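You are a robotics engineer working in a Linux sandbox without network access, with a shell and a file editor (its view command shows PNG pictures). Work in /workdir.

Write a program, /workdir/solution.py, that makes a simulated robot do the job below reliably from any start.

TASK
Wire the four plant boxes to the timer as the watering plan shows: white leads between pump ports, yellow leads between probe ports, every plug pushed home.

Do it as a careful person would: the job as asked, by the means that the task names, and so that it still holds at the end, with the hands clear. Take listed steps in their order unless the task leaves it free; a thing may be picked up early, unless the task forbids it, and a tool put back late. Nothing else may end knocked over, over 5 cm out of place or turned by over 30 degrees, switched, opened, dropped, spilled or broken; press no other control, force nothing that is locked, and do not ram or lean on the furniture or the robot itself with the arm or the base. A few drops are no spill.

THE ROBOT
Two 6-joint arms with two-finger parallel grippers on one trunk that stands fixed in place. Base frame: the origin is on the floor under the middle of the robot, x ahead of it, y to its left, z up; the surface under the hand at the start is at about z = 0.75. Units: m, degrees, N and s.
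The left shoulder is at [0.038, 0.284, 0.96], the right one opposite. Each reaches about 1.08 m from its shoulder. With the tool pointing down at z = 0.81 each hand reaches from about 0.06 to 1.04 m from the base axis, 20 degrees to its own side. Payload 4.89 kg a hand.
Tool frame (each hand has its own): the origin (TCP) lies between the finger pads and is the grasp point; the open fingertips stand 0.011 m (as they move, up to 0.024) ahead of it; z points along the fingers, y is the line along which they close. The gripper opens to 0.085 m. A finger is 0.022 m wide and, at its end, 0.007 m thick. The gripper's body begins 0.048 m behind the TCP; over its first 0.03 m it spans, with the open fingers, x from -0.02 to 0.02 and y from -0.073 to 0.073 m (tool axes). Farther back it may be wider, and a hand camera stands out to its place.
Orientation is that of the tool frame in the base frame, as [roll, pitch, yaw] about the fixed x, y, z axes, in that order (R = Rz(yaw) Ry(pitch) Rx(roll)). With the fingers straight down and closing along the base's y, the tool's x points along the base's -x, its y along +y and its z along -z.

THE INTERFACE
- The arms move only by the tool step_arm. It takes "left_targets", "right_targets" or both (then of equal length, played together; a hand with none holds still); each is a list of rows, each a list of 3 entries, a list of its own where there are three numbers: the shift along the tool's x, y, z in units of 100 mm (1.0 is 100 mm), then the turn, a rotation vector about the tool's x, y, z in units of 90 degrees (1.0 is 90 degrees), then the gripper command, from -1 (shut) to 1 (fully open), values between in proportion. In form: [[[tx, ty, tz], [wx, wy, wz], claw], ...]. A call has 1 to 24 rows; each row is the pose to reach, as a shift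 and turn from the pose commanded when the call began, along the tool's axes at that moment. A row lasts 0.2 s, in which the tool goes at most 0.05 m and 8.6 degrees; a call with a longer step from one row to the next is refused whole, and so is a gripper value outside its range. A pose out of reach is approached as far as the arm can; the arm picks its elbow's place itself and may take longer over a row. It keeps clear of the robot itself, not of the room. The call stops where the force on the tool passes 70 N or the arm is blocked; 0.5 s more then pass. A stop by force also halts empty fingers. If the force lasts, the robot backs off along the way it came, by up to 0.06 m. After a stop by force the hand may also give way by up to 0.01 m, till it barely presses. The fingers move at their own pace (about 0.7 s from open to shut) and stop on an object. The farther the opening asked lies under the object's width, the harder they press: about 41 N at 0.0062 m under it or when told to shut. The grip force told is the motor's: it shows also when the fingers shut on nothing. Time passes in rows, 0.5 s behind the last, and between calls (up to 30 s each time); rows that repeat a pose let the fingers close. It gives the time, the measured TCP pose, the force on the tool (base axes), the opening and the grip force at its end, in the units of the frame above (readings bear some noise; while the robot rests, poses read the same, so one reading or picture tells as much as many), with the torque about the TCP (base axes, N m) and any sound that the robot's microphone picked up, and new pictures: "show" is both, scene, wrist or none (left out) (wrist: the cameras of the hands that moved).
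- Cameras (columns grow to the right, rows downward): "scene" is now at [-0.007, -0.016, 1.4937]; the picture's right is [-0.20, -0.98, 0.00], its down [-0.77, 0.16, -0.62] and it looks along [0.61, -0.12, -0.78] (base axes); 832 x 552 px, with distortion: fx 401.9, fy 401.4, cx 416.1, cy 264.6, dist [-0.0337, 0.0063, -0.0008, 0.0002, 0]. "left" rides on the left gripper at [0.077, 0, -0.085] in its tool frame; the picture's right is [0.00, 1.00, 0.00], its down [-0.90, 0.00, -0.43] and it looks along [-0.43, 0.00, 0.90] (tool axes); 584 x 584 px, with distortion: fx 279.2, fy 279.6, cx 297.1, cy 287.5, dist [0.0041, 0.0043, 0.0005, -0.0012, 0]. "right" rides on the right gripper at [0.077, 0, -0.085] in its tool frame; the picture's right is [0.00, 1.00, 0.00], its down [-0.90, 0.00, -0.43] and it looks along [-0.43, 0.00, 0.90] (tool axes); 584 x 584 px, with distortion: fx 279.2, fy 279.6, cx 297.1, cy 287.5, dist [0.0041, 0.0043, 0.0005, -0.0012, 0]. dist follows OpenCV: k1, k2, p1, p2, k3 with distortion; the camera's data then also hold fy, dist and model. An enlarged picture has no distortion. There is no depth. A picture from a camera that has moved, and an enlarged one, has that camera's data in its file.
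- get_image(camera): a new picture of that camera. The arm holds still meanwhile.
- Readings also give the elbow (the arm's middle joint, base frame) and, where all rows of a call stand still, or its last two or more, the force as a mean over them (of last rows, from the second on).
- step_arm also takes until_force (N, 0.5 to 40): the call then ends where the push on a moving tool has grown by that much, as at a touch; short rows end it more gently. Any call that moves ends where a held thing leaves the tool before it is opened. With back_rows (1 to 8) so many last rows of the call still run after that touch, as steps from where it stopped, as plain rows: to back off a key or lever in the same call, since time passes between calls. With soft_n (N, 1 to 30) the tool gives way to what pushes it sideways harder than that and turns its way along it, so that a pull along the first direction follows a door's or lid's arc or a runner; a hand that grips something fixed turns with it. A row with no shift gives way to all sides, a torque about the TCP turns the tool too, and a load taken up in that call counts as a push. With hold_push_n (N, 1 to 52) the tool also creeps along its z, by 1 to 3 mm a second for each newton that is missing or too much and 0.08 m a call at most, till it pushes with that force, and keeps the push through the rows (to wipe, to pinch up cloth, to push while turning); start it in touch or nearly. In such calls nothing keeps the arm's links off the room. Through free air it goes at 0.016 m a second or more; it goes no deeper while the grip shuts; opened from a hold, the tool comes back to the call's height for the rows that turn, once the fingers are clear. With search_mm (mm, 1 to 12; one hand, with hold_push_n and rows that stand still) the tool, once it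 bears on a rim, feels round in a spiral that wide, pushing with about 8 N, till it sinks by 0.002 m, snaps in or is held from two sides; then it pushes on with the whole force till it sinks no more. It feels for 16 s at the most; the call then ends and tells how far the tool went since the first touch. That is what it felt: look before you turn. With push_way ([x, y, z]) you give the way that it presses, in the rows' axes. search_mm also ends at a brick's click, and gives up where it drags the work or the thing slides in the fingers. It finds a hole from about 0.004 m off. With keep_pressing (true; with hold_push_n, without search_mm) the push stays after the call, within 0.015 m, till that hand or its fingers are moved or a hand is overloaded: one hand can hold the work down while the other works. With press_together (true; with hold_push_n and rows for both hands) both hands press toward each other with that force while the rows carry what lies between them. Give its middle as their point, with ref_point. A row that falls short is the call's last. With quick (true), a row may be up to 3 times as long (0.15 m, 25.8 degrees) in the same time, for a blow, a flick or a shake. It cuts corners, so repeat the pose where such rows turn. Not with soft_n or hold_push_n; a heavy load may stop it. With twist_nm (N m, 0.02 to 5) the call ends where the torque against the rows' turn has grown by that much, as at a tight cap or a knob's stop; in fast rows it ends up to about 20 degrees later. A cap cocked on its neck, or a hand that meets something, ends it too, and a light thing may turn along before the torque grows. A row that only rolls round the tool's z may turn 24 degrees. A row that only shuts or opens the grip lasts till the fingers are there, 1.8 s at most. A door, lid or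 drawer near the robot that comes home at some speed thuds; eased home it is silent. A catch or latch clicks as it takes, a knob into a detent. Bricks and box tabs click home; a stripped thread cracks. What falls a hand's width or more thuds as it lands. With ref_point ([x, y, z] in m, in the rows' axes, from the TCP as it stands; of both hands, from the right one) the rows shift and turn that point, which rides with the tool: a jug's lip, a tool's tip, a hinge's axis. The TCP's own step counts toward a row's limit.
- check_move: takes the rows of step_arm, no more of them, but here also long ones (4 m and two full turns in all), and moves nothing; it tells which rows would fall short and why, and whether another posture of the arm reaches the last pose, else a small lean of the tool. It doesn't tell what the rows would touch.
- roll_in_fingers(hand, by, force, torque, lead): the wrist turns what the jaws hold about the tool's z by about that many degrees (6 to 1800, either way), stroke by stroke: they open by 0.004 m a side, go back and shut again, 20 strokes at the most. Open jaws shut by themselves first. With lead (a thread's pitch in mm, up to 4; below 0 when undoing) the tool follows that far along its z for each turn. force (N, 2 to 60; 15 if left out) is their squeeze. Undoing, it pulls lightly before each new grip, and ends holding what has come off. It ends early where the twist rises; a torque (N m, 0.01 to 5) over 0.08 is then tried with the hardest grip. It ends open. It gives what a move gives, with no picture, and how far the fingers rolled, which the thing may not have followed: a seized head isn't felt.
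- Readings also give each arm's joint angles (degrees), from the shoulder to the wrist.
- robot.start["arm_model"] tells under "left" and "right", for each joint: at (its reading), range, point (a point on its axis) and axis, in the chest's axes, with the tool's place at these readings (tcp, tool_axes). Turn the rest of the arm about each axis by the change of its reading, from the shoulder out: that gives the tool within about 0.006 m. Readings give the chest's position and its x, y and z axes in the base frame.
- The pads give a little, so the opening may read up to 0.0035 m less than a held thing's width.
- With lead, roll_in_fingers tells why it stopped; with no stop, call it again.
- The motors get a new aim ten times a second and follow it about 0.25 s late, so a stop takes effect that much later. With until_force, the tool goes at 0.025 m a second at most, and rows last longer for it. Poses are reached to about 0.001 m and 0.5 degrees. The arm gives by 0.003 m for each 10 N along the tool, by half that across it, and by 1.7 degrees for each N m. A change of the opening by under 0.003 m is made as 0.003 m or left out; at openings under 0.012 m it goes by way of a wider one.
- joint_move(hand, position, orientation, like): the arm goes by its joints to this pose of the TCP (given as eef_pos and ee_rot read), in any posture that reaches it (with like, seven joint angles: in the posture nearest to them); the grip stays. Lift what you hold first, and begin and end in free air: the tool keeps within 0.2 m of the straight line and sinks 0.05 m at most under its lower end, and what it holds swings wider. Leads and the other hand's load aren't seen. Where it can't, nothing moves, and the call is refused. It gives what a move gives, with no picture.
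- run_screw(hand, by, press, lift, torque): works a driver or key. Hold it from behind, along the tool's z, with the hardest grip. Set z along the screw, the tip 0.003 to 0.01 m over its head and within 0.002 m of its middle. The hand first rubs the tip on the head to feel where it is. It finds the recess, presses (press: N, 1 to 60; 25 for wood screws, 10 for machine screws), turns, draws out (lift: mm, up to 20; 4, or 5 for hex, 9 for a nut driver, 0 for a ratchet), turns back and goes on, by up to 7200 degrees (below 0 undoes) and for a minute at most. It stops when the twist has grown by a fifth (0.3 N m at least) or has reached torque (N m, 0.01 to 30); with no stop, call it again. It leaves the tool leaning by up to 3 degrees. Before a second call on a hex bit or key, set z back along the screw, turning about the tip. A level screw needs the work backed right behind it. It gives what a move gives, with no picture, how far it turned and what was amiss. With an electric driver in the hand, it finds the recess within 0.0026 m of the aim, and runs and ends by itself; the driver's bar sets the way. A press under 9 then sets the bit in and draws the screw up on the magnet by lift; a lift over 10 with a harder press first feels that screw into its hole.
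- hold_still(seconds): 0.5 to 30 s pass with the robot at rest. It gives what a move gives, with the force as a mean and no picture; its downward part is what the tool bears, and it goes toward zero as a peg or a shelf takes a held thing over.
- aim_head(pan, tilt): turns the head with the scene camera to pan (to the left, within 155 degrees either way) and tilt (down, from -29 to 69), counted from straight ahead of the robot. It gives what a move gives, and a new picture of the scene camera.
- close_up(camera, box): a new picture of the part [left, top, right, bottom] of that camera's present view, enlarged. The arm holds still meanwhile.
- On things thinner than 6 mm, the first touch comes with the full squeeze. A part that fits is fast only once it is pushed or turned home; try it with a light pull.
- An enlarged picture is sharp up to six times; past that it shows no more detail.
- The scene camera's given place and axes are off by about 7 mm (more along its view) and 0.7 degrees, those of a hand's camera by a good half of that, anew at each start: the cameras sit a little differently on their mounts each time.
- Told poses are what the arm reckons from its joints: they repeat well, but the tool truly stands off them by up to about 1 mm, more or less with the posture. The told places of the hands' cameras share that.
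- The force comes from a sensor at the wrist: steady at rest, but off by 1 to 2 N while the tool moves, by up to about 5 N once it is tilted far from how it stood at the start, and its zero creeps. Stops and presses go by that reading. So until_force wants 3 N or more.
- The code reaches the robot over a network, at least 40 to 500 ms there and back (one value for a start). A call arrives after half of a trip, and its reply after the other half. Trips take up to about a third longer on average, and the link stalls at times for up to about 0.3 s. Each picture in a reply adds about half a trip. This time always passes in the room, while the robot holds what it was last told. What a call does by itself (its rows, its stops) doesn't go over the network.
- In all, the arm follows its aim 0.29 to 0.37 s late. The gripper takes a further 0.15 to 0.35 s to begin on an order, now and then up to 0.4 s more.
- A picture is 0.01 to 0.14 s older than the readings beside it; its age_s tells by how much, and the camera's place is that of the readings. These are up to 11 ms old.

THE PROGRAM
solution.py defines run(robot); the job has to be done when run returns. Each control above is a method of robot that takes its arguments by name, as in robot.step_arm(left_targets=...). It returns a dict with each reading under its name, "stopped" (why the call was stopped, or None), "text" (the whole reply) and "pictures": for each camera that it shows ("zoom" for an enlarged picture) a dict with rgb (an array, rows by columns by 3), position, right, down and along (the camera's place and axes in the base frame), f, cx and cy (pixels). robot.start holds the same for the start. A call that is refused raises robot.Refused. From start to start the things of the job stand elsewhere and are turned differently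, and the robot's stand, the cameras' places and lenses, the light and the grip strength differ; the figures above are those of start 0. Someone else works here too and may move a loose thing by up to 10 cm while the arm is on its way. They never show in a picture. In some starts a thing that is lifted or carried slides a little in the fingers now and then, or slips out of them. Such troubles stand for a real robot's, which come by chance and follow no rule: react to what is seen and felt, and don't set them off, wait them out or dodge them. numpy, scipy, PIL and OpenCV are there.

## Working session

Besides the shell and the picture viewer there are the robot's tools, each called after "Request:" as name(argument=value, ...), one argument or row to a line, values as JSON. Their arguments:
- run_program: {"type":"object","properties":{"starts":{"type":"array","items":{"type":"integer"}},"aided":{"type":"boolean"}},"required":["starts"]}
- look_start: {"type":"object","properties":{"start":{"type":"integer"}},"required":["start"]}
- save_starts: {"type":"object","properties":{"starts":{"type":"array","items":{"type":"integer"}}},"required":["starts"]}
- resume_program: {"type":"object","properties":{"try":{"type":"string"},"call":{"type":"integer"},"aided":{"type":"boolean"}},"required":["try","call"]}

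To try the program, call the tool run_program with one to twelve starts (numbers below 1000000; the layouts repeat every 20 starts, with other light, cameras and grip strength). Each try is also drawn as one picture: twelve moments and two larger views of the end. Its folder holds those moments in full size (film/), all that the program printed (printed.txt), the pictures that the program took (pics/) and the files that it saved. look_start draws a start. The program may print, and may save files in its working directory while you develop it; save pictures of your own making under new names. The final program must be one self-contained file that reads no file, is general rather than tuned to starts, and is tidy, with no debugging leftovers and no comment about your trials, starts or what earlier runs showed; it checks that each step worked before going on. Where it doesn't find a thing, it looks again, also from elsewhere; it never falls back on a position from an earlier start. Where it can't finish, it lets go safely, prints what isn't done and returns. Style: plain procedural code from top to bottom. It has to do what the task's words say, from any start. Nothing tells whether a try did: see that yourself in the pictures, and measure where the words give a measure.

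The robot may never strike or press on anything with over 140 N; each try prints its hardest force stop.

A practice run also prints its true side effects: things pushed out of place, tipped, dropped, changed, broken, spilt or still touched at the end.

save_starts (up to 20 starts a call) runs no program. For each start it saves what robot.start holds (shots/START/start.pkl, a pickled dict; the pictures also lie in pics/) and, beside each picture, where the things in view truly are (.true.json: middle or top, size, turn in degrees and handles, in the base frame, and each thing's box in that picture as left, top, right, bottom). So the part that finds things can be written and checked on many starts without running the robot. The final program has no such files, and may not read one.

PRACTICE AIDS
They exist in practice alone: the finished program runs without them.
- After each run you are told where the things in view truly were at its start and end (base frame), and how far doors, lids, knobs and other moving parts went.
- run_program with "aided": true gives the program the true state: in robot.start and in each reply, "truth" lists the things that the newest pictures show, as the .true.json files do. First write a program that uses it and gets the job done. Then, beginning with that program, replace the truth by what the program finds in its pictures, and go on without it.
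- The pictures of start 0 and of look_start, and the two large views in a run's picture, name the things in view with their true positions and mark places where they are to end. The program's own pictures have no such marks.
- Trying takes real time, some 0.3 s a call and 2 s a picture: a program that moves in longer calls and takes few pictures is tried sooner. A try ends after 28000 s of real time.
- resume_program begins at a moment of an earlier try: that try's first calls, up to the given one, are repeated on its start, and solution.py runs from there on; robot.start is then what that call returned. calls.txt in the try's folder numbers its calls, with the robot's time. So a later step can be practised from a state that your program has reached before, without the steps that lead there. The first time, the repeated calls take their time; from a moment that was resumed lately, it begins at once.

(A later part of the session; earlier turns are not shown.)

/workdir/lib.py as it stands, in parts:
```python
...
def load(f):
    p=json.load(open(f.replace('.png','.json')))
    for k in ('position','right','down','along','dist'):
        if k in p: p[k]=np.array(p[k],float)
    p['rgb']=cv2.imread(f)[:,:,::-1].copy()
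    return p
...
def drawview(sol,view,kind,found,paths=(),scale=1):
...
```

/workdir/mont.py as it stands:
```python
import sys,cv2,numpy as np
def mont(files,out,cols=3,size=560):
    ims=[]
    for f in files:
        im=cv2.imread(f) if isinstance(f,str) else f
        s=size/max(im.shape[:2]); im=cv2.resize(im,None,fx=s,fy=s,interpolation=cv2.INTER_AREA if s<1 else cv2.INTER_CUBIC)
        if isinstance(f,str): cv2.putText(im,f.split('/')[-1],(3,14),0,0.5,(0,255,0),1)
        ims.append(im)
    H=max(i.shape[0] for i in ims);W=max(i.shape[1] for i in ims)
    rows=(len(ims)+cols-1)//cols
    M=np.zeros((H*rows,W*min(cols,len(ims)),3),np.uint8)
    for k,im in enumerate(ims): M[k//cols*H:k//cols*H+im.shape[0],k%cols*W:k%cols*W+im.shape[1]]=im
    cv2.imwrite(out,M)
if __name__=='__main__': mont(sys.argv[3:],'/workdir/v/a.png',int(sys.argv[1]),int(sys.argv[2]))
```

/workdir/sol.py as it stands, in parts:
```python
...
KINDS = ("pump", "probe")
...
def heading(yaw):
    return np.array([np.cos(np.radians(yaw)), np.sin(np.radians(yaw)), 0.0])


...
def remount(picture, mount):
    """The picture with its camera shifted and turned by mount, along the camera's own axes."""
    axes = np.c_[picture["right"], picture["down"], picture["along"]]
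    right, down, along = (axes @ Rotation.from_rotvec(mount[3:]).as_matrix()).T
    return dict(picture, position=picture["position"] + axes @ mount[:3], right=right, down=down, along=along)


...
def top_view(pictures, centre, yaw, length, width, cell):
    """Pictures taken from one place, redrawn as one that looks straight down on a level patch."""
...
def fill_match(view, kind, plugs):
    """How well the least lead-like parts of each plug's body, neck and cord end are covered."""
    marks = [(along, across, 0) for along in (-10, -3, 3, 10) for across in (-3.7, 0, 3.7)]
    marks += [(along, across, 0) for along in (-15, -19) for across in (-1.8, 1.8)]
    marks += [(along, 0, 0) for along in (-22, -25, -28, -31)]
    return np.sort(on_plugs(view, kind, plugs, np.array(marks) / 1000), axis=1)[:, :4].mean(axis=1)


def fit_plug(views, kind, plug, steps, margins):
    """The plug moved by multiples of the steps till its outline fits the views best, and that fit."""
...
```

Request:
run_program(
  starts=[0,1,3,4,6,7,9,11,12,13],
  aided=true,
)

```text
start 0: the program ran to its end; ended at 83 s after 51 calls; force stops 0; side effects: none; picture: runs/008_start0/film.png
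truly, at the start (base frame, m): white pump lead middle [0.444, 0.157, 0.758]; white pump plug middle [0.425, 0.041, 0.761], turned 180.0 degrees; white pump plug middle [0.463, 0.041, 0.761], turned 180.0 degrees; white pump lead middle [0.496, 0.122, 0.758]; white pump plug middle [0.477, 0.239, 0.761], turned 0.0 degrees; white pump plug middle [0.515, 0.239, 0.761], turned 0.0 degrees; white pump lead middle [0.548, 0.157, 0.758]; white pump plug middle [0.529, 0.041, 0.761], turned 180.0 degrees; white pump plug middle [0.567, 0.041, 0.761], turned 180.0 degrees; white pump lead middle [0.6, 0.122, 0.758]; white pump plug middle [0.581, 0.238, 0.761], turned 0.0 degrees; white pump plug middle [0.619, 0.238, 0.761], turned 0.0 degrees; yellow probe lead middle [0.444, -0.438, 0.758]; yellow probe plug middle [0.425, -0.319, 0.761], turned 0.0 degrees; yellow probe plug middle [0.463, -0.319, 0.761], turned 0.0 degrees; yellow probe lead middle [0.496, -0.403, 0.758]
truly, at the end (base frame, m): white pump lead middle [0.447, 0.159, 0.758]; white pump plug middle [0.426, 0.043, 0.761], turned 179.0 degrees; white pump plug middle [0.464, 0.043, 0.761], turned 179.0 degrees; white pump lead middle [0.498, 0.124, 0.757]; white pump plug middle [0.479, 0.24, 0.761], turned 1.0 degrees; white pump plug middle [0.517, 0.24, 0.761], turned 1.0 degrees; white pump lead middle [0.551, 0.159, 0.758]; white pump plug middle [0.53, 0.043, 0.761], turned 179.0 degrees; white pump plug middle [0.568, 0.042, 0.761], turned 179.0 degrees; white pump lead middle [0.603, 0.123, 0.757]; white pump plug middle [0.583, 0.24, 0.761], turned 1.0 degrees; white pump plug middle [0.626, 0.24, 0.761], turned -1.0 degrees; yellow probe lead middle [0.445, -0.438, 0.758]; yellow probe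 plug middle [0.425, -0.32, 0.761], turned 0.0 degrees; yellow probe plug middle [0.463, -0.32, 0.761], turned 0.0 degrees; yellow probe lead middle [0.497, -0.403, 0.758]

start 1: the program ran to its end; ended at 78 s after 51 calls; force stops 0; side effects: none; picture: runs/008_start1/film.png
truly, at the start (base frame, m): white pump lead middle [0.549, 0.3, 0.758]; white pump plug middle [0.53, 0.184, 0.761], turned 180.0 degrees; white pump plug middle [0.568, 0.184, 0.761], turned 180.0 degrees; white pump lead middle [0.601, 0.265, 0.758]; white pump plug middle [0.582, 0.381, 0.761], turned 0.0 degrees; white pump plug middle [0.62, 0.381, 0.761], turned 0.0 degrees; white pump lead middle [0.653, 0.3, 0.758]; white pump plug middle [0.634, 0.184, 0.761], turned 180.0 degrees; white pump plug middle [0.672, 0.183, 0.761], turned 180.0 degrees; white pump lead middle [0.705, 0.264, 0.758]; white pump plug middle [0.686, 0.381, 0.761], turned 0.0 degrees; white pump plug middle [0.724, 0.381, 0.761], turned 0.0 degrees; yellow probe lead middle [0.544, -0.287, 0.758]; yellow probe plug middle [0.525, -0.169, 0.761], turned 0.0 degrees; yellow probe plug middle [0.563, -0.169, 0.761], turned 0.0 degrees; yellow probe lead middle [0.596, -0.252, 0.758]
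truly, at the end (base frame, m): white pump lead middle [0.549, 0.3, 0.758]; white pump plug middle [0.53, 0.184, 0.761], turned 180.0 degrees; white pump plug middle [0.568, 0.184, 0.761], turned 180.0 degrees; white pump lead middle [0.601, 0.265, 0.758]; white pump plug middle [0.582, 0.381, 0.761], turned 0.0 degrees; white pump plug middle [0.62, 0.381, 0.761], turned 0.0 degrees; white pump lead middle [0.653, 0.3, 0.758]; white pump plug middle [0.634, 0.184, 0.761], turned 180.0 degrees; white pump plug middle [0.672, 0.183, 0.761], turned 180.0 degrees; white pump lead middle [0.705, 0.265, 0.758]; white pump plug middle [0.686, 0.381, 0.761], turned 0.0 degrees; white pump plug middle [0.724, 0.381, 0.761], turned 1.0 degrees; yellow probe lead middle [0.544, -0.287, 0.758]; yellow probe plug middle [0.525, -0.169, 0.761], turned 0.0 degrees; yellow probe plug middle [0.563, -0.169, 0.761], turned 0.0 degrees; yellow probe lead middle [0.596, -0.252, 0.758]

start 3: the program ran to its end; ended at 131 s after 65 calls; force stops 0; side effects: none; picture: runs/008_start3/film.png
truly, at the start (base frame, m): white pump lead middle [0.494, 0.207, 0.758]; white pump plug middle [0.475, 0.091, 0.761], turned 180.0 degrees; white pump plug middle [0.513, 0.091, 0.761], turned 180.0 degrees; white pump lead middle [0.546, 0.172, 0.758]; white pump plug middle [0.527, 0.289, 0.761], turned 0.0 degrees; white pump plug middle [0.565, 0.288, 0.761], turned 0.0 degrees; white pump lead middle [0.598, 0.207, 0.758]; white pump plug middle [0.579, 0.091, 0.761], turned 180.0 degrees; white pump plug middle [0.617, 0.091, 0.761], turned 180.0 degrees; white pump lead middle [0.65, 0.172, 0.758]; white pump plug middle [0.631, 0.288, 0.761], turned 0.0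 degrees; white pump plug middle [0.669, 0.288, 0.761], turned 0.0 degrees; yellow probe lead middle [0.494, -0.388, 0.758]; yellow probe plug middle [0.475, -0.269, 0.761], turned 0.0 degrees; yellow probe plug middle [0.513, -0.269, 0.761], turned 0.0 degrees; yellow probe lead middle [0.546, -0.353, 0.758]
truly, at the end (base frame, m): white pump lead middle [0.494, 0.207, 0.758]; white pump plug middle [0.475, 0.091, 0.761], turned -180.0 degrees; white pump plug middle [0.513, 0.091, 0.761], turned 180.0 degrees; white pump lead middle [0.546, 0.172, 0.758]; white pump plug middle [0.527, 0.289, 0.761], turned 0.0 degrees; white pump plug middle [0.565, 0.289, 0.761], turned 0.0 degrees; white pump lead middle [0.598, 0.207, 0.758]; white pump plug middle [0.579, 0.091, 0.761], turned -180.0 degrees; white pump plug middle [0.617, 0.091, 0.761], turned 180.0 degrees; white pump lead middle [0.65, 0.173, 0.758]; white pump plug middle [0.631, 0.289, 0.761], turned 0.0 degrees; white pump plug middle [0.672, 0.289, 0.761], turned -1.0 degrees; yellow probe lead middle [0.494, -0.388, 0.758]; yellow probe plug middle [0.475, -0.269, 0.761], turned 0.0 degrees; yellow probe plug middle [0.513, -0.269, 0.761], turned 0.0 degrees; yellow probe lead middle [0.546, -0.353, 0.758]

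start 4: the program ran to its end; ended at 100 s after 64 calls; force stops 0; side effects: none; picture: runs/008_start4/film.png
truly, at the start (base frame, m): white pump lead middle [0.492, 0.282, 0.758]; white pump plug middle [0.462, 0.168, 0.761], turned 175.0 degrees; white pump plug middle [0.5, 0.165, 0.761], turned 175.0 degrees; white pump lead middle [0.54, 0.242, 0.758]; white pump plug middle [0.533, 0.36, 0.761], turned -5.0 degrees; white pump plug middle [0.571, 0.356, 0.761], turned -5.0 degrees; white pump lead middle [0.596, 0.272, 0.758]; white pump plug middle [0.566, 0.159, 0.761], turned 175.0 degrees; white pump plug middle [0.603, 0.155, 0.761], turned 175.0 degrees; white pump lead middle [0.644, 0.232, 0.758]; white pump plug middle [0.636, 0.35, 0.761], turned -5.0 degrees; white pump plug middle [0.674, 0.346, 0.761], turned -5.0 degrees; yellow probe lead middle [0.5, -0.342, 0.758]; yellow probe plug middle [0.478, -0.225, 0.761], turned 2.0 degrees; yellow probe plug middle [0.516, -0.224, 0.761], turned 2.0 degrees; yellow probe lead middle [0.551, -0.306, 0.758]
truly, at the end (base frame, m): white pump lead middle [0.494, 0.283, 0.757]; white pump plug middle [0.463, 0.17, 0.761], turned 174.0 degrees; white pump plug middle [0.5, 0.166, 0.761], turned 174.0 degrees; white pump lead middle [0.542, 0.243, 0.757]; white pump plug middle [0.534, 0.361, 0.761], turned -5.0 degrees; white pump plug middle [0.572, 0.357, 0.761], turned -5.0 degrees; white pump lead middle [0.598, 0.273, 0.757]; white pump plug middle [0.566, 0.16, 0.761], turned 174.0 degrees; white pump plug middle [0.604, 0.156, 0.761], turned 174.0 degrees; white pump lead middle [0.646, 0.233, 0.757]; white pump plug middle [0.637, 0.351, 0.761], turned -5.0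 degrees; white pump plug middle [0.675, 0.347, 0.761], turned -3.0 degrees; yellow probe lead middle [0.501, -0.342, 0.758]; yellow probe plug middle [0.478, -0.225, 0.761], turned 2.0 degrees; yellow probe plug middle [0.516, -0.224, 0.761], turned 2.0 degrees; yellow probe lead middle [0.551, -0.306, 0.758]

start 6: the program ran to its end; ended at 91 s after 50 calls; force stops 0; side effects: none; picture: runs/008_start6/film.png
truly, at the start (base frame, m): white pump lead middle [0.444, 0.307, 0.758]; white pump plug middle [0.425, 0.191, 0.761], turned 180.0 degrees; white pump plug middle [0.463, 0.191, 0.761], turned 180.0 degrees; white pump lead middle [0.496, 0.272, 0.758]; white pump plug middle [0.477, 0.389, 0.761], turned 0.0 degrees; white pump plug middle [0.515, 0.389, 0.761], turned 0.0 degrees; white pump lead middle [0.548, 0.307, 0.758]; white pump plug middle [0.529, 0.191, 0.761], turned 180.0 degrees; white pump plug middle [0.567, 0.191, 0.761], turned 180.0 degrees; white pump lead middle [0.6, 0.272, 0.758]; white pump plug middle [0.581, 0.388, 0.761], turned 0.0 degrees; white pump plug middle [0.619, 0.388, 0.761], turned 0.0 degrees; yellow probe lead middle [0.444, -0.288, 0.758]; yellow probe plug middle [0.425, -0.169, 0.761], turned 0.0 degrees; yellow probe plug middle [0.463, -0.169, 0.761], turned 0.0 degrees; yellow probe lead middle [0.496, -0.253, 0.758]
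truly, at the end (base frame, m): white pump lead middle [0.445, 0.308, 0.757]; white pump plug middle [0.426, 0.192, 0.761], turned 180.0 degrees; white pump plug middle [0.463, 0.192, 0.761], turned 180.0 degrees; white pump lead middle [0.497, 0.273, 0.757]; white pump plug middle [0.478, 0.389, 0.761], turned 0.0 degrees; white pump plug middle [0.516, 0.389, 0.761], turned 0.0 degrees; white pump lead middle [0.549, 0.308, 0.757]; white pump plug middle [0.529, 0.192, 0.761], turned 180.0 degrees; white pump plug middle [0.567, 0.191, 0.761], turned 180.0 degrees; white pump lead middle [0.601, 0.273, 0.757]; white pump plug middle [0.582, 0.389, 0.761], turned 0.0 degrees; white pump plug middle [0.619, 0.389, 0.761], turned 2.0 degrees; yellow probe lead middle [0.444, -0.288, 0.757]; yellow probe plug middle [0.425, -0.169, 0.761], turned 0.0 degrees; yellow probe plug middle [0.463, -0.169, 0.761], turned 0.0 degrees; yellow probe lead middle [0.496, -0.253, 0.757]

start 7: the program ran to its end; ended at 84 s after 50 calls; force stops 0; side effects: none; picture: runs/008_start7/film.png
truly, at the start (base frame, m): white pump lead middle [0.547, 0.311, 0.758]; white pump plug middle [0.521, 0.197, 0.761], turned 176.0 degrees; white pump plug middle [0.558, 0.194, 0.761], turned 176.0 degrees; white pump lead middle [0.597, 0.273, 0.758]; white pump plug middle [0.585, 0.39, 0.761], turned -4.0 degrees; white pump plug middle [0.623, 0.388, 0.761], turned -4.0 degrees; white pump lead middle [0.651, 0.305, 0.758]; white pump plug middle [0.624, 0.19, 0.761], turned 176.0 degrees; white pump plug middle [0.662, 0.188, 0.761], turned 176.0 degrees; white pump lead middle [0.7, 0.267, 0.758]; white pump plug middle [0.689, 0.384, 0.761], turned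 -4.0 degrees; white pump plug middle [0.727, 0.381, 0.761], turned -4.0 degrees; yellow probe lead middle [0.55, -0.279, 0.758]; yellow probe plug middle [0.534, -0.161, 0.761], turned -2.0 degrees; yellow probe plug middle [0.572, -0.162, 0.761], turned -2.0 degrees; yellow probe lead middle [0.602, -0.246, 0.758]
truly, at the end (base frame, m): white pump lead middle [0.547, 0.311, 0.757]; white pump plug middle [0.521, 0.197, 0.761], turned 176.0 degrees; white pump plug middle [0.558, 0.194, 0.761], turned 176.0 degrees; white pump lead middle [0.597, 0.273, 0.758]; white pump plug middle [0.585, 0.39, 0.761], turned -4.0 degrees; white pump plug middle [0.623, 0.388, 0.761], turned -4.0 degrees; white pump lead middle [0.651, 0.305, 0.757]; white pump plug middle [0.624, 0.19, 0.761], turned 176.0 degrees; white pump plug middle [0.662, 0.188, 0.761], turned 176.0 degrees; white pump lead middle [0.698, 0.267, 0.758]; white pump plug middle [0.689, 0.384, 0.761], turned -4.0 degrees; white pump plug middle [0.719, 0.382, 0.761], turned -5.0 degrees; yellow probe lead middle [0.551, -0.28, 0.757]; yellow probe plug middle [0.534, -0.161, 0.761], turned -2.0 degrees; yellow probe plug middle [0.572, -0.162, 0.761], turned -1.0 degrees; yellow probe lead middle [0.603, -0.246, 0.757]

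start 9: the program ran to its end; ended at 76 s after 51 calls; force stops 0; side effects: none; picture: runs/008_start9/film.png
truly, at the start (base frame, m): white pump lead middle [0.544, 0.207, 0.758]; white pump plug middle [0.525, 0.091, 0.761], turned 180.0 degrees; white pump plug middle [0.563, 0.091, 0.761], turned 180.0 degrees; white pump lead middle [0.596, 0.172, 0.758]; white pump plug middle [0.577, 0.288, 0.761], turned 0.0 degrees; white pump plug middle [0.615, 0.288, 0.761], turned 0.0 degrees; white pump lead middle [0.648, 0.207, 0.758]; white pump plug middle [0.629, 0.091, 0.761], turned 180.0 degrees; white pump plug middle [0.667, 0.091, 0.761], turned 180.0 degrees; white pump lead middle [0.7, 0.172, 0.758]; white pump plug middle [0.681, 0.288, 0.761], turned 0.0 degrees; white pump plug middle [0.719, 0.288, 0.761], turned 0.0 degrees; yellow probe lead middle [0.544, -0.388, 0.758]; yellow probe plug middle [0.525, -0.269, 0.761], turned 0.0 degrees; yellow probe plug middle [0.563, -0.269, 0.761], turned 0.0 degrees; yellow probe lead middle [0.596, -0.353, 0.758]
truly, at the end (base frame, m): white pump lead middle [0.544, 0.207, 0.757]; white pump plug middle [0.525, 0.091, 0.761], turned -180.0 degrees; white pump plug middle [0.563, 0.091, 0.761], turned 180.0 degrees; white pump lead middle [0.596, 0.172, 0.757]; white pump plug middle [0.577, 0.289, 0.761], turned 0.0 degrees; white pump plug middle [0.615, 0.289, 0.761], turned 0.0 degrees; white pump lead middle [0.648, 0.207, 0.757]; white pump plug middle [0.629, 0.091, 0.761], turned -180.0 degrees; white pump plug middle [0.667, 0.091, 0.761], turned 180.0 degrees; white pump lead middle [0.701, 0.173, 0.757]; white pump plug middle [0.681, 0.289, 0.761], turned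 0.0 degrees; white pump plug middle [0.722, 0.289, 0.761], turned -1.0 degrees; yellow probe lead middle [0.545, -0.388, 0.758]; yellow probe plug middle [0.525, -0.27, 0.761], turned 0.0 degrees; yellow probe plug middle [0.563, -0.27, 0.761], turned 0.0 degrees; yellow probe lead middle [0.596, -0.353, 0.758]

start 11: the program ran to its end; ended at 141 s after 77 calls; force stops 0; side effects: none; picture: runs/008_start11/film.png
truly, at the start (base frame, m): white pump lead middle [0.542, 0.353, 0.758]; white pump plug middle [0.517, 0.238, 0.761], turned 177.0 degrees; white pump plug middle [0.555, 0.237, 0.761], turned 177.0 degrees; white pump lead middle [0.592, 0.316, 0.758]; white pump plug middle [0.578, 0.433, 0.761], turned -3.0 degrees; white pump plug middle [0.616, 0.431, 0.761], turned -3.0 degrees; white pump lead middle [0.646, 0.349, 0.758]; white pump plug middle [0.621, 0.234, 0.761], turned 177.0 degrees; white pump plug middle [0.659, 0.232, 0.761], turned 177.0 degrees; white pump lead middle [0.696, 0.311, 0.758]; white pump plug middle [0.682, 0.428, 0.761], turned -3.0 degrees; white pump plug middle [0.72, 0.427, 0.761], turned -3.0 degrees; yellow probe lead middle [0.544, -0.238, 0.758]; yellow probe plug middle [0.525, -0.119, 0.761], turned 0.0 degrees; yellow probe plug middle [0.563, -0.119, 0.761], turned 0.0 degrees; yellow probe lead middle [0.596, -0.203, 0.758]
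truly, at the end (base frame, m): white pump lead middle [0.542, 0.353, 0.758]; white pump plug middle [0.517, 0.238, 0.761], turned 177.0 degrees; white pump plug middle [0.555, 0.237, 0.761], turned 177.0 degrees; white pump lead middle [0.592, 0.316, 0.758]; white pump plug middle [0.578, 0.433, 0.761], turned -3.0 degrees; white pump plug middle [0.616, 0.431, 0.761], turned -3.0 degrees; white pump lead middle [0.645, 0.348, 0.758]; white pump plug middle [0.621, 0.234, 0.761], turned 177.0 degrees; white pump plug middle [0.655, 0.232, 0.761], turned 176.0 degrees; white pump lead middle [0.68, 0.275, 0.763]; white pump plug middle [0.679, 0.394, 0.761], turned -7.0 degrees; white pump plug middle [0.759, 0.318, 0.786], turned -90.0 degrees; yellow probe lead middle [0.544, -0.238, 0.758]; yellow probe plug middle [0.525, -0.119, 0.761], turned 0.0 degrees; yellow probe plug middle [0.563, -0.119, 0.761], turned 0.0 degrees; yellow probe lead middle [0.596, -0.203, 0.758]

start 12: the program ran to its end; ended at 74 s after 50 calls; force stops 0; side effects: none; picture: runs/008_start12/film.png
truly, at the start (base frame, m): white pump lead middle [0.594, 0.207, 0.758]; white pump plug middle [0.575, 0.091, 0.761], turned 180.0 degrees; white pump plug middle [0.613, 0.091, 0.761], turned 180.0 degrees; white pump lead middle [0.646, 0.172, 0.758]; white pump plug middle [0.627, 0.288, 0.761], turned 0.0 degrees; white pump plug middle [0.665, 0.288, 0.761], turned 0.0 degrees; white pump lead middle [0.698, 0.207, 0.758]; white pump plug middle [0.679, 0.091, 0.761], turned 180.0 degrees; white pump plug middle [0.717, 0.091, 0.761], turned 180.0 degrees; white pump lead middle [0.75, 0.172, 0.758]; white pump plug middle [0.731, 0.288, 0.761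], turned 0.0 degrees; white pump plug middle [0.769, 0.288, 0.761], turned 0.0 degrees; yellow probe lead middle [0.59, -0.393, 0.758]; yellow probe plug middle [0.562, -0.276, 0.761], turned 4.0 degrees; yellow probe plug middle [0.6, -0.274, 0.761], turned 4.0 degrees; yellow probe lead middle [0.639, -0.354, 0.758]
truly, at the end (base frame, m): white pump lead middle [0.594, 0.207, 0.758]; white pump plug middle [0.575, 0.091, 0.761], turned -180.0 degrees; white pump plug middle [0.613, 0.091, 0.761], turned 180.0 degrees; white pump lead middle [0.646, 0.172, 0.758]; white pump plug middle [0.627, 0.288, 0.761], turned 0.0 degrees; white pump plug middle [0.665, 0.288, 0.761], turned 0.0 degrees; white pump lead middle [0.698, 0.207, 0.758]; white pump plug middle [0.679, 0.091, 0.761], turned -180.0 degrees; white pump plug middle [0.717, 0.091, 0.761], turned 180.0 degrees; white pump lead middle [0.75, 0.173, 0.758]; white pump plug middle [0.731, 0.288, 0.761], turned 0.0 degrees; white pump plug middle [0.769, 0.289, 0.761], turned 1.0 degrees; yellow probe lead middle [0.59, -0.393, 0.757]; yellow probe plug middle [0.562, -0.276, 0.761], turned 4.0 degrees; yellow probe plug middle [0.6, -0.274, 0.761], turned 4.0 degrees; yellow probe lead middle [0.639, -0.354, 0.757]

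start 13: the program ran to its end; ended at 114 s after 65 calls; force stops 0; side effects: none; picture: runs/008_start13/film.png
truly, at the start (base frame, m): white pump lead middle [0.539, 0.26, 0.758]; white pump plug middle [0.515, 0.145, 0.761], turned 178.0 degrees; white pump plug middle [0.553, 0.144, 0.761], turned 178.0 degrees; white pump lead middle [0.589, 0.223, 0.758]; white pump plug middle [0.575, 0.34, 0.761], turned -2.0 degrees; white pump plug middle [0.613, 0.339, 0.761], turned -2.0 degrees; white pump lead middle [0.643, 0.256, 0.758]; white pump plug middle [0.619, 0.141, 0.761], turned 178.0 degrees; white pump plug middle [0.657, 0.139, 0.761], turned 178.0 degrees; white pump lead middle [0.693, 0.219, 0.758]; white pump plug middle [0.679, 0.336, 0.761], turned -2.0 degrees; white pump plug middle [0.717, 0.335, 0.761], turned -2.0 degrees; yellow probe lead middle [0.546, -0.343, 0.758]; yellow probe plug middle [0.52, -0.226, 0.761], turned 3.0 degrees; yellow probe plug middle [0.558, -0.224, 0.761], turned 3.0 degrees; yellow probe lead middle [0.596, -0.305, 0.758]
truly, at the end (base frame, m): white pump lead middle [0.539, 0.26, 0.758]; white pump plug middle [0.515, 0.145, 0.761], turned 178.0 degrees; white pump plug middle [0.553, 0.144, 0.761], turned 178.0 degrees; white pump lead middle [0.589, 0.223, 0.758]; white pump plug middle [0.575, 0.34, 0.761], turned -2.0 degrees; white pump plug middle [0.613, 0.339, 0.761], turned -2.0 degrees; white pump lead middle [0.643, 0.256, 0.758]; white pump plug middle [0.619, 0.141, 0.761], turned 178.0 degrees; white pump plug middle [0.653, 0.139, 0.761], turned 176.0 degrees; white pump lead middle [0.678, 0.181, 0.763]; white pump plug middle [0.676, 0.3, 0.761], turned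 -7.0 degrees; white pump plug middle [0.759, 0.219, 0.786], turned -90.0 degrees; yellow probe lead middle [0.546, -0.343, 0.758]; yellow probe plug middle [0.52, -0.226, 0.761], turned 3.0 degrees; yellow probe plug middle [0.558, -0.224, 0.761], turned 3.0 degrees; yellow probe lead middle [0.596, -0.305, 0.758]
```

```bash
cd /workdir && for s in 0 1 3 4 6 7 9 11 12 13; do echo == $s; grep -E "RAMP|locate_plug|take_plug|until_force': 5" runs/008_start$s/printed.txt | sed -e 's/stopped in.*//' -e 's/locate_plug.*->/loc/' -e 's/take_plug.*->/take/' | cut -c1-260; done
```

```text
== 0
34 c27  loc [0.6192 0.2378 0.7605 89.8 0.1036]
      mv 36.9 left {'until_force': 5} [0.6189 0.2369 0.7846 89.9 -0.0000 -0.2000] [-1.5, 0.2, 2.7] 0.0197 0.1   
37 c28  take None
62 c42  loc [0.6191 -0.5197 0.7609 -89.9 0.5884]
      mv 64.4 right {'until_force': 5} [0.6191 -0.5189 0.7852 -89.7 0.1000 0.1000] [-0.2, 0.1, 2.0] 0.02 0.1   
64 c43  take None
== 1
30 c27  loc [0.7247 0.3805 0.7602 89.7 -0.4240]
      mv 32.7 left {'until_force': 5} [0.7253 0.3802 0.7856 89.5 0.1000 -0.0000] [-0.3, -0.6, 0.9] 0.0196 0.1   
33 c28  take None
55 c42  loc [0.7190 -0.3690 0.7605 -90.3 0.5181]
      mv 57.7 right {'until_force': 5} [0.7189 -0.3680 0.7847 -90.4 0.1000 0.1000] [-1.1, -0.4, 1.0] 0.0196 0.1   
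58 c43  take None
== 3
43 c27  loc [0.6693 0.2895 0.7610 90.0 0.3332]
      mv 45.9 left {'until_force': 5} [0.6696 0.2885 0.7853 90.3 -0.3000 -0.1000] [-0.3, -0.7, 1.9] 0.0201 0.1   
46 c28  take None
74 c42  loc [0.6693 -0.4696 0.7619 -90.1 0.1666]
      mv 77.8 right {'until_force': 5} [0.6688 -0.4686 0.7810 -90.1 0.2000 0.0000] [-1.0, 1.0, -0.4] 0.0201 0.1   
80 c44  take [-0.0015 0.0000 0.0192]
RAMP probe 8:1/3.8 8:10/3.7 10:9/3.7 12:12/3.7 14:15/3.2 16:13/2.1 18:13/-0.1*snap 20:21/-0.8 22:21/-0.9 24:24/-1.0 26:26/-1.0 28:28/-1.1 30:24/-2.6
== 4
32 c27  loc [0.6735 0.3471 0.7611 84.6 0.6503]
      mv 34.0 left {'until_force': 5} [0.6735 0.3464 0.7846 84.6 -0.0000 -0.1000] [-0.4, -0.2, 1.9] 0.0195 0.0   
34 c28  take None
52 c41  loc [0.6771 -0.4182 0.7604 -88.6 0.3342]
      mv 54.9 right {'until_force': 5} [0.6767 -0.4175 0.7808 -88.6 0.1000 -0.1000] [0.0, -0.8, 1.4] 0.0201 0.1   
56 c43  take [-0.0007 0.0000 0.0205]
RAMP probe 8:1/5.3 8:7/5.3 10:10/5.2 12:12/5.0 14:12/4.3 16:15/4.2 18:13/0.3*snap 20:19/0.3 22:19/0.2 24:26/0.2 26:26/0.1 28:26/-1.0 30:28/-2.3
== 6
42 c27  loc [0.6189 0.3886 0.7613 90.2 -0.0758]
      mv 45.2 left {'until_force': 5} [0.6187 0.3873 0.7850 90.0 -0.1000 -0.0000] [-0.5, -0.6, 0.1] 0.0205 0.2   
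45 c28  take None
72 c42  loc [0.6191 -0.3680 0.7612 -90.0 0.2505]
      mv 75.3 right {'until_force': 5} [0.6193 -0.3669 0.7855 -89.7 0.1000 0.1000] [-0.5, 0.3, 1.0] 0.0197 0.0   
75 c43  take None
== 7
36 c27  loc [0.7268 0.3816 0.7612 86.4 -0.5726]
      mv 38.6 left {'until_force': 5} [0.7277 0.3809 0.7860 86.6 -0.2000 -0.1000] [-0.2, -0.2, 0.6] 0.0205 0.3   
39 c28  take None
59 c41  loc [0.7227 -0.3658 0.7613 -91.8 0.1652]
      mv 61.7 right {'until_force': 5} [0.7231 -0.3648 0.7850 -91.9 -0.0000 -0.1000] [-0.8, 0.1, -0.2] 0.0196 0.0   
62 c42  take None
== 9
30 c27  loc [0.7192 0.2885 0.7609 89.9 -0.0015]
      mv 31.9 left {'until_force': 5} [0.7190 0.2877 0.7846 90.1 0.2000 -0.3000] [0.1, -0.5, -0.3] 0.0195 0.1   
32 c28  take None
55 c42  loc [0.7199 -0.4696 0.7622 -90.0 0.4025]
      mv 57.5 right {'until_force': 5} [0.7198 -0.4687 0.7861 -90.2 -0.0000 0.2000] [-0.4, -0.7, 1.6] 0.0195 0.1   
58 c43  take None
== 11
37 c27  loc [0.7199 0.4269 0.7605 87.2 -0.2492]
      mv 39.5 left {'until_force': 5} [0.7200 0.4253 0.7802 87.4 -0.1000 0.0000] [0.0, 0.7, 1.0] 0.0204 0.0   
41 c29  take [-0.0016 0.0000 0.0197]
RAMP pump 8:0/1.6*snap 8:8/1.6 10:9/0.7 12:11/0.1 14:13/0.1 16:17/0.0 18:20/0.1 20:20/0.1 22:20/-0.0 24:24/-0.2 26:25/-0.2 28:27/-0.8 30:26/-3.7
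92 c56  loc [0.7186 -0.3193 0.7610 -90.1 0.5869]
      mv 94.5 right {'until_force': 5} [0.7185 -0.3185 0.7804 -90.4 -0.0000 0.3000] [-0.8, -0.6, 0.4] 0.0192 0.1   
96 c58  take [-0.0008 -0.0000 0.0195]
RAMP probe 8:0/4.6 8:11/4.7 10:10/4.6 12:14/4.5 14:14/4.5 16:14/4.2 18:19/3.5 20:19/3.3 22:20/1.7 24:19/-3.0*snap 26:17/-7.5
== 12
32 c27  loc [0.7691 0.2882 0.7613 89.9 -0.1660]
      mv 34.5 left {'until_force': 5} [0.7698 0.2874 0.7860 90.1 -0.2000 0.0000] [-0.9, -0.4, 0.9] 0.0204 0.1   
34 c28  take None
57 c42  loc [0.7711 -0.4619 0.7621 -86.0 0.3355]
      mv 59.4 right {'until_force': 5} [0.7718 -0.4606 0.7864 -86.0 -0.2000 0.1000] [-1.4, 0.4, 1.0] 0.02 0.1   
59 c43  take None
== 13
35 c27  loc [0.7166 0.3348 0.7605 87.7 -0.3356]
      mv 37.6 left {'until_force': 5} [0.7167 0.3333 0.7803 87.8 -0.1000 -0.1000] [-0.1, 0.1, 0.8] 0.0196 0.0   
39 c29  take [-0.0016 0.0000 0.0198]
RAMP pump 8:2/1.7 8:6/1.7 10:9/1.7 12:9/-0.1*snap 14:16/-0.5 16:16/-0.5 18:20/-0.5 20:19/-0.5 22:23/-0.5 24:23/-0.4 26:26/-0.5 28:25/-1.8 30:26/-3.0
91 c56  loc [0.7262 -0.4135 0.7605 -86.5 0.0825]
      mv 93.4 right {'until_force': 5} [0.7266 -0.4127 0.7855 -86.8 0.1000 0.0000] [-1.1, 0.4, 1.6] 0.0196 0.0   
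93 c57  take None
```

```bash
cd /workdir && python3 mont.py 2 700 $(ls runs/008_start11/pics/*zoom.png | tail -1) $(ls runs/008_start3/pics/*zoom.png | tail -1) runs/008_start12/pics/*3_zoom.png  $(ls runs/008_start12/pics/*zoom.png | sed -n 16p) ; ls runs/008_start12/pics/*zoom.png | head -20
```

```text
runs/008_start12/pics/003_zoom.png
runs/008_start12/pics/005_zoom.png
runs/008_start12/pics/006_zoom.png
runs/008_start12/pics/009_zoom.png
runs/008_start12/pics/010_zoom.png
runs/008_start12/pics/012_zoom.png
runs/008_start12/pics/013_zoom.png
runs/008_start12/pics/016_zoom.png
runs/008_start12/pics/017_zoom.png
runs/008_start12/pics/019_zoom.png
runs/008_start12/pics/020_zoom.png
runs/008_start12/pics/023_zoom.png
runs/008_start12/pics/024_zoom.png
runs/008_start12/pics/026_zoom.png
runs/008_start12/pics/029_zoom.png
runs/008_start12/pics/031_zoom.png
runs/008_start12/pics/041_zoom.png
runs/008_start12/pics/042_zoom.png
runs/008_start12/pics/045_zoom.png
runs/008_start12/pics/047_zoom.png
```

View /workdir/v/a.png

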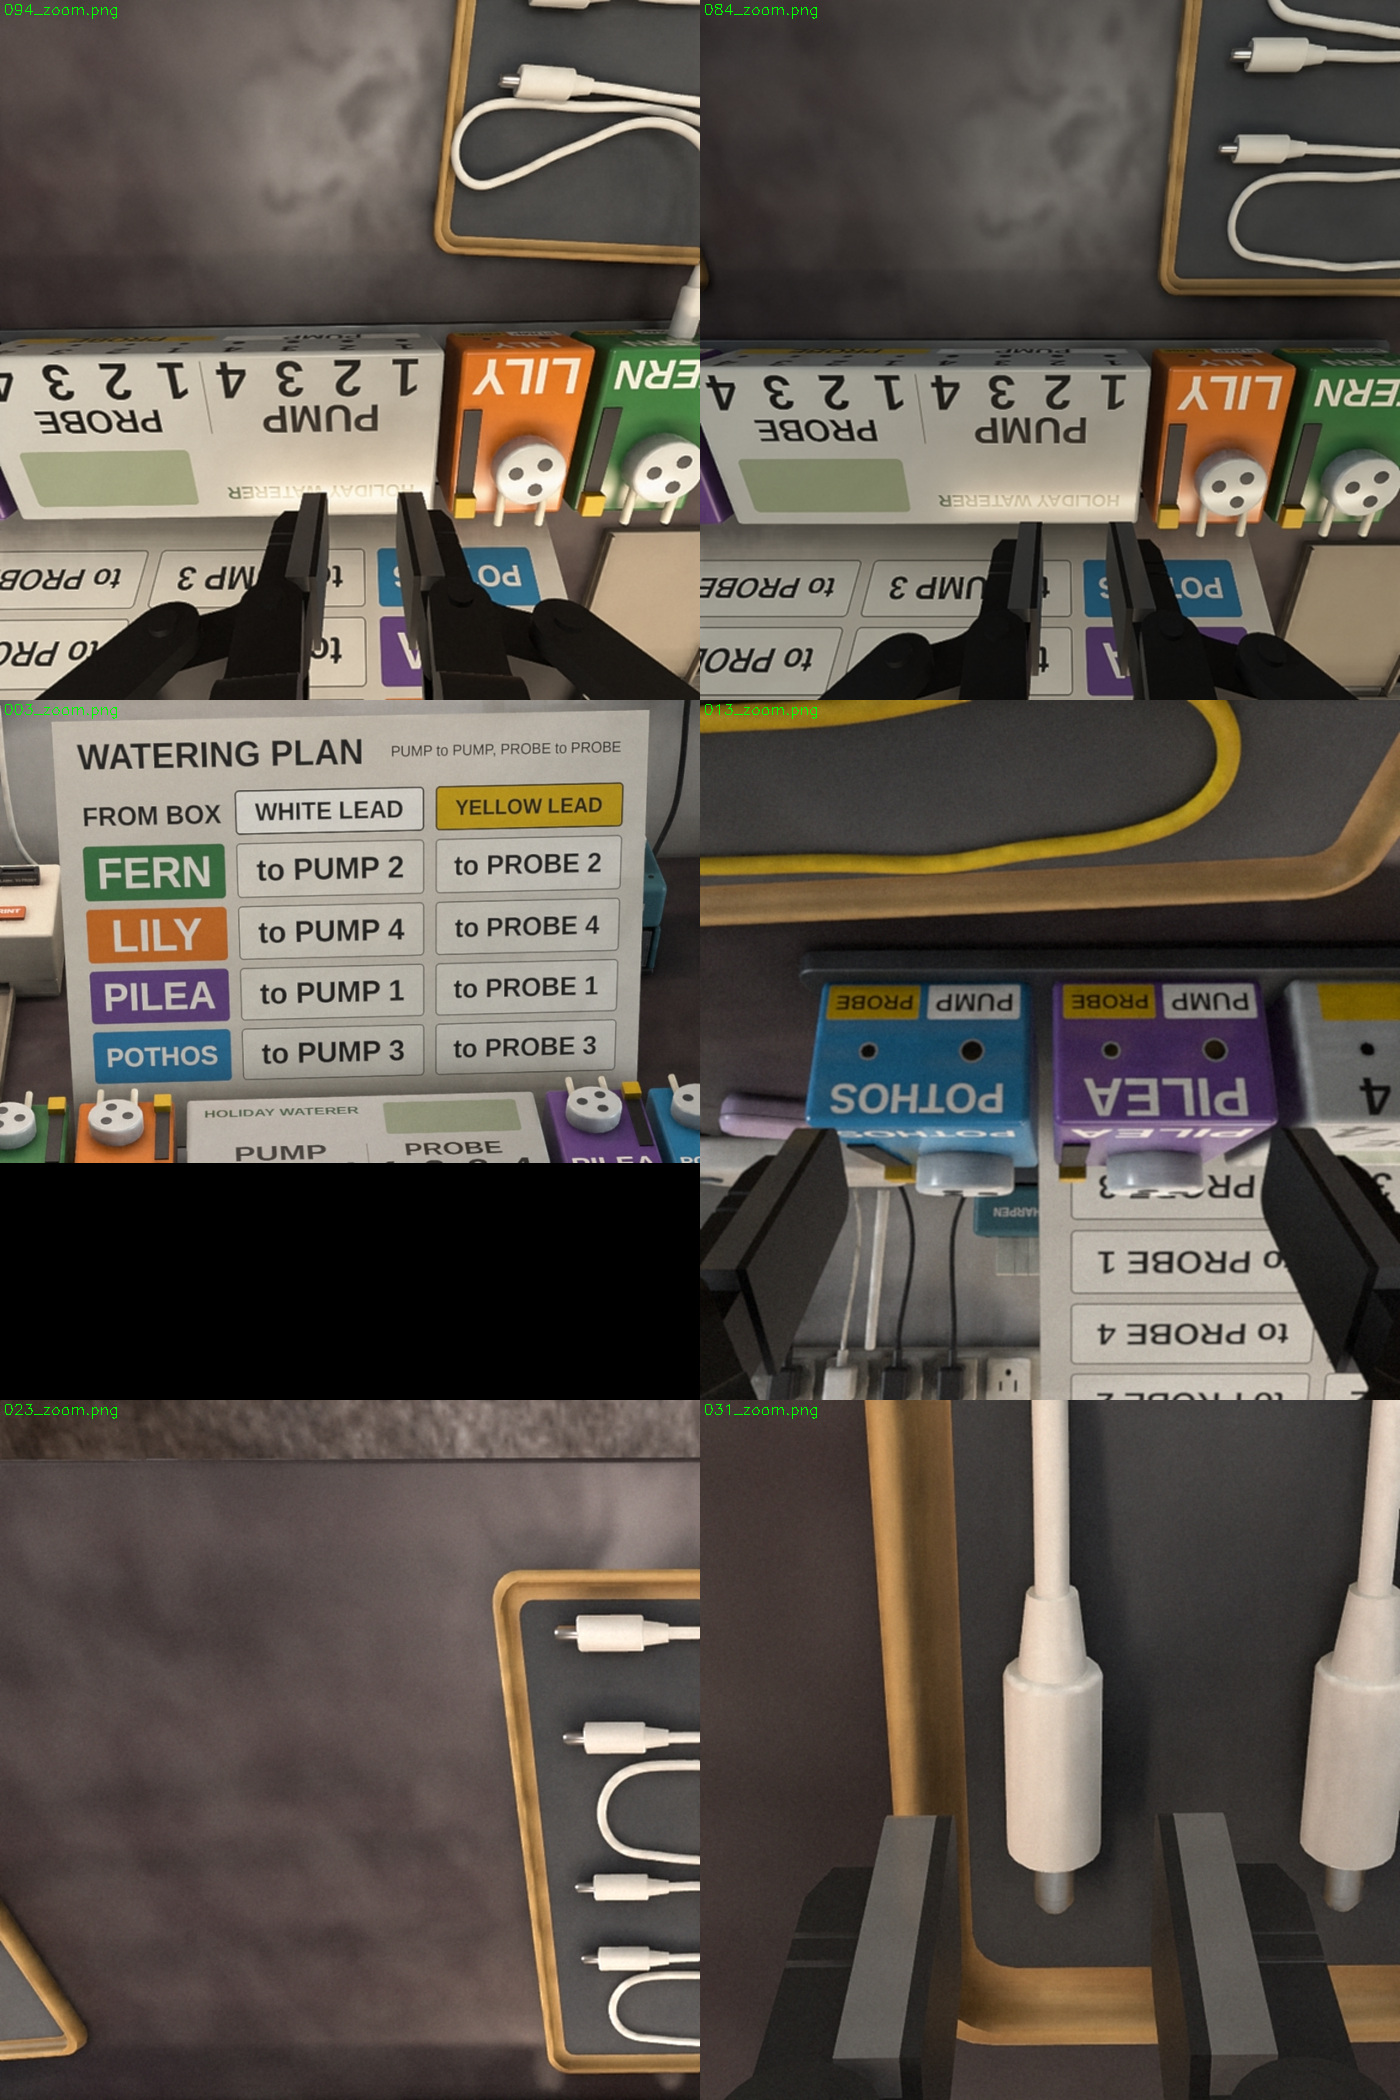

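```bash
cd /workdir
grep -E -A3 "take_plug" runs/008_start{0,12}/printed.txt | cut -c1-200; grep -h seat_in runs/008_start*/printed.txt | cut -c1-150
cat > t5.py <<'E'
import sol,lib,pickle,cv2,glob,numpy as np,sys
from mont import mont
ims=[]
for s in (0,1,3,4,6,7,9,12):
    R=f'runs/008_start{s}/'; Z=sorted(glob.glob(R+'pics/*zoom.png'))
    for e in pickle.load(open(R+'views.pkl','rb')):
        if e['size']!=0.08: continue
        p=sol.remount(lib.load(Z[e['z']]),e['mount'])
        v=sol.top_view([p],e['plug'][:3],e['plug'][3],0.08,0.08,0.0003)
        ims.append(lib.drawview(sol,v,'pump',[(e['plug'],1)]))
mont(ims,'v/a.png',6,220)
E
python3 t5.py
```

```text
runs/008_start0/printed.txt:37 c28  take_plug (left, [0.6192 0.2378 0.7605 89.8 0.1036]) -> None
runs/008_start0/printed.txt-      mv 46.8 left {'until_force': 4} [0.6232 0.2068 0.7859 -86.4 -0.1000 0.1000] [0.2, 0.1, 0.3] 0.0197 0.1   stopped in row 1 (left hand): the force on the tool changed b
runs/008_start0/printed.txt-50 c33  draw_out (left, pump, [0.6214 0.2399 0.7611 91.0 0.0000]) -> None
runs/008_start0/printed.txt-50 c33  plug_in  -> False
--
runs/008_start0/printed.txt:64 c43  take_plug (right, [0.6191 -0.5197 0.7609 -89.9 0.5884]) -> None
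runs/008_start0/printed.txt-      mv 72.8 right {'until_force': 4} [0.6213 -0.4811 0.7856 85.8 0.0000 0.2000] [-0.6, 0.0, 1.3] 0.02 0.0   stopped in row 1 (right hand): the force on the tool changed b
runs/008_start0/printed.txt-76 c48  draw_out (right, probe, [0.6199 -0.5192 0.7612 -89.0 0.0000]) -> None
runs/008_start0/printed.txt-76 c48  plug_in  -> False
--
runs/008_start12/printed.txt:34 c28  take_plug (left, [0.7691 0.2882 0.7613 89.9 -0.1660]) -> None
runs/008_start12/printed.txt-      mv 42.7 left {'until_force': 4} [0.7709 0.2557 0.7863 -84.9 0.1000 0.0000] [-0.7, 0.2, 0.7] 0.0204 0.1   stopped in row 1 (left hand): the force on the tool changed 
runs/008_start12/printed.txt-46 c33  draw_out (left, pump, [0.7704 0.2890 0.7612 90.0 0.0000]) -> None
runs/008_start12/printed.txt-46 c33  plug_in  -> False
--
runs/008_start12/printed.txt:59 c43  take_plug (right, [0.7711 -0.4619 0.7621 -86.0 0.3355]) -> None
runs/008_start12/printed.txt-      mv 62.8 right {'until_force': 4} [0.7685 -0.4251 0.7863 -90.2 0.1000 0.0000] [-1.6, -0.4, 1.2] 0.02 0.0   stopped in row 1 (right hand): the force on the tool change
runs/008_start12/printed.txt-66 c47  draw_out (right, probe, [0.7712 -0.4627 0.7618 -85.0 0.0000]) -> None
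runs/008_start12/printed.txt-66 c47  plug_in  -> False
45 c31  seat_in_fingers (left, pump, [-0.0016 0.0000 0.0197]) -> (0.0003, -5.3000, 0.0012, 0.6046)
100 c60  seat_in_fingers (right, probe, [-0.0008 -0.0000 0.0195]) -> (-0.0001, -7.7000, 0.0002, 0.5376)
43 c31  seat_in_fingers (left, pump, [-0.0016 0.0000 0.0198]) -> (0.0005, -5.4000, 0.0002, 0.6316)
84 c46  seat_in_fingers (right, probe, [-0.0015 0.0000 0.0192]) -> (-0.0007, -4.2000, 0.0006, 0.5626)
60 c45  seat_in_fingers (right, probe, [-0.0007 0.0000 0.0205]) -> (0.0004, -4.7000, 0.0001, 0.5008)
```

View /workdir/v/a.png

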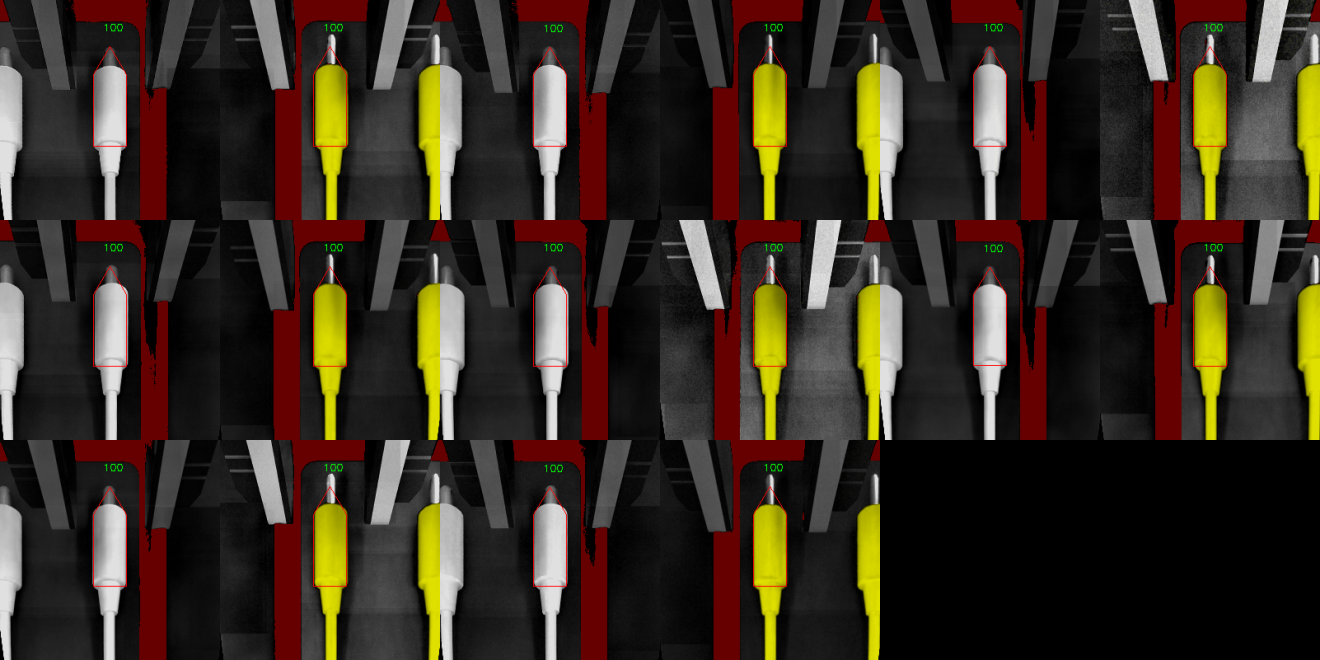

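```bash
cd /workdir && cat > t6.py <<'E'
import sol,lib,pickle,cv2,glob,numpy as np,sys
from sol import *
data=[]
for R in glob.glob('runs/008_start*/')+['runs/007_start11/']:
    Z=sorted(glob.glob(R+'pics/*zoom.png'))
    for e in pickle.load(open(R+'views.pkl','rb')):
        if e['size']!=0.07: continue
        p=sol.remount(lib.load(Z[e['z']]),e['mount'])
        v=sol.top_view([p],e['plug'][:3],e['plug'][3],0.07,0.07,0.0003)
        kind=max(KINDS,key=lambda k:fill_match(v,k,e['plug'][None])[0])
        data.append((R,v,e['plug'],kind))
base=sol.plug_outline
for h in (13,12.6,12.3,12):
    def po():
        m,o=base(); m=m.copy(); k=abs(abs(m[:,0])-0.013)<1e-6; m[k,0]*=h/13; return m,o
    sol.plug_outline=po
    out=[]
    for R,view,plug,kind in data:
        along, across = np.r_[heading(plug[3]), 0, 0], np.r_[heading(plug[3] + 90), 0, 0]
        seen, match = fit_plug([view], kind, plug,[0.0005 * along, 0.0003 * across, [0, 0, 0, 0, 3]], [0.0012, 0.0007])
        out.append('%s %.1f %.0f %.2f'%(kind[:2],(seen - plug) @ along*1000, seen[4] - plug[4], match))
    print(h,' | '.join(out))
E
python3 t6.py
```

```text
13 pu 0.5 -5 0.63 | pr -0.7 -4 0.56 | pu 0.3 -5 0.60 | pr -0.1 -8 0.54 | pr 0.4 -5 0.50 | pr -0.0 -10 0.62 | pr 0.1 -4 0.74 | pr 0.3 -0 0.66
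12.6 pu 0.3 -2 0.63 | pr -0.8 0 0.58 | pu 0.3 -2 0.60 | pr -0.1 -5 0.55 | pr 0.3 -1 0.51 | pr 0.3 -4 0.63 | pr 0.1 0 0.74 | pr 0.2 5 0.66
12.3 pu 0.3 2 0.64 | pr -0.9 3 0.59 | pu 0.2 0 0.61 | pr -0.4 -2 0.56 | pr 0.2 0 0.52 | pr 0.0 -4 0.64 | pr -0.5 13 0.75 | pr 0.0 11 0.66
12 pu 0.1 8 0.64 | pr -0.8 5 0.59 | pu -0.4 11 0.61 | pr -0.3 1 0.57 | pr 0.3 7 0.52 | pr -0.1 -3 0.64 | pr -0.3 17 0.76 | pr -0.5 24 0.67
```

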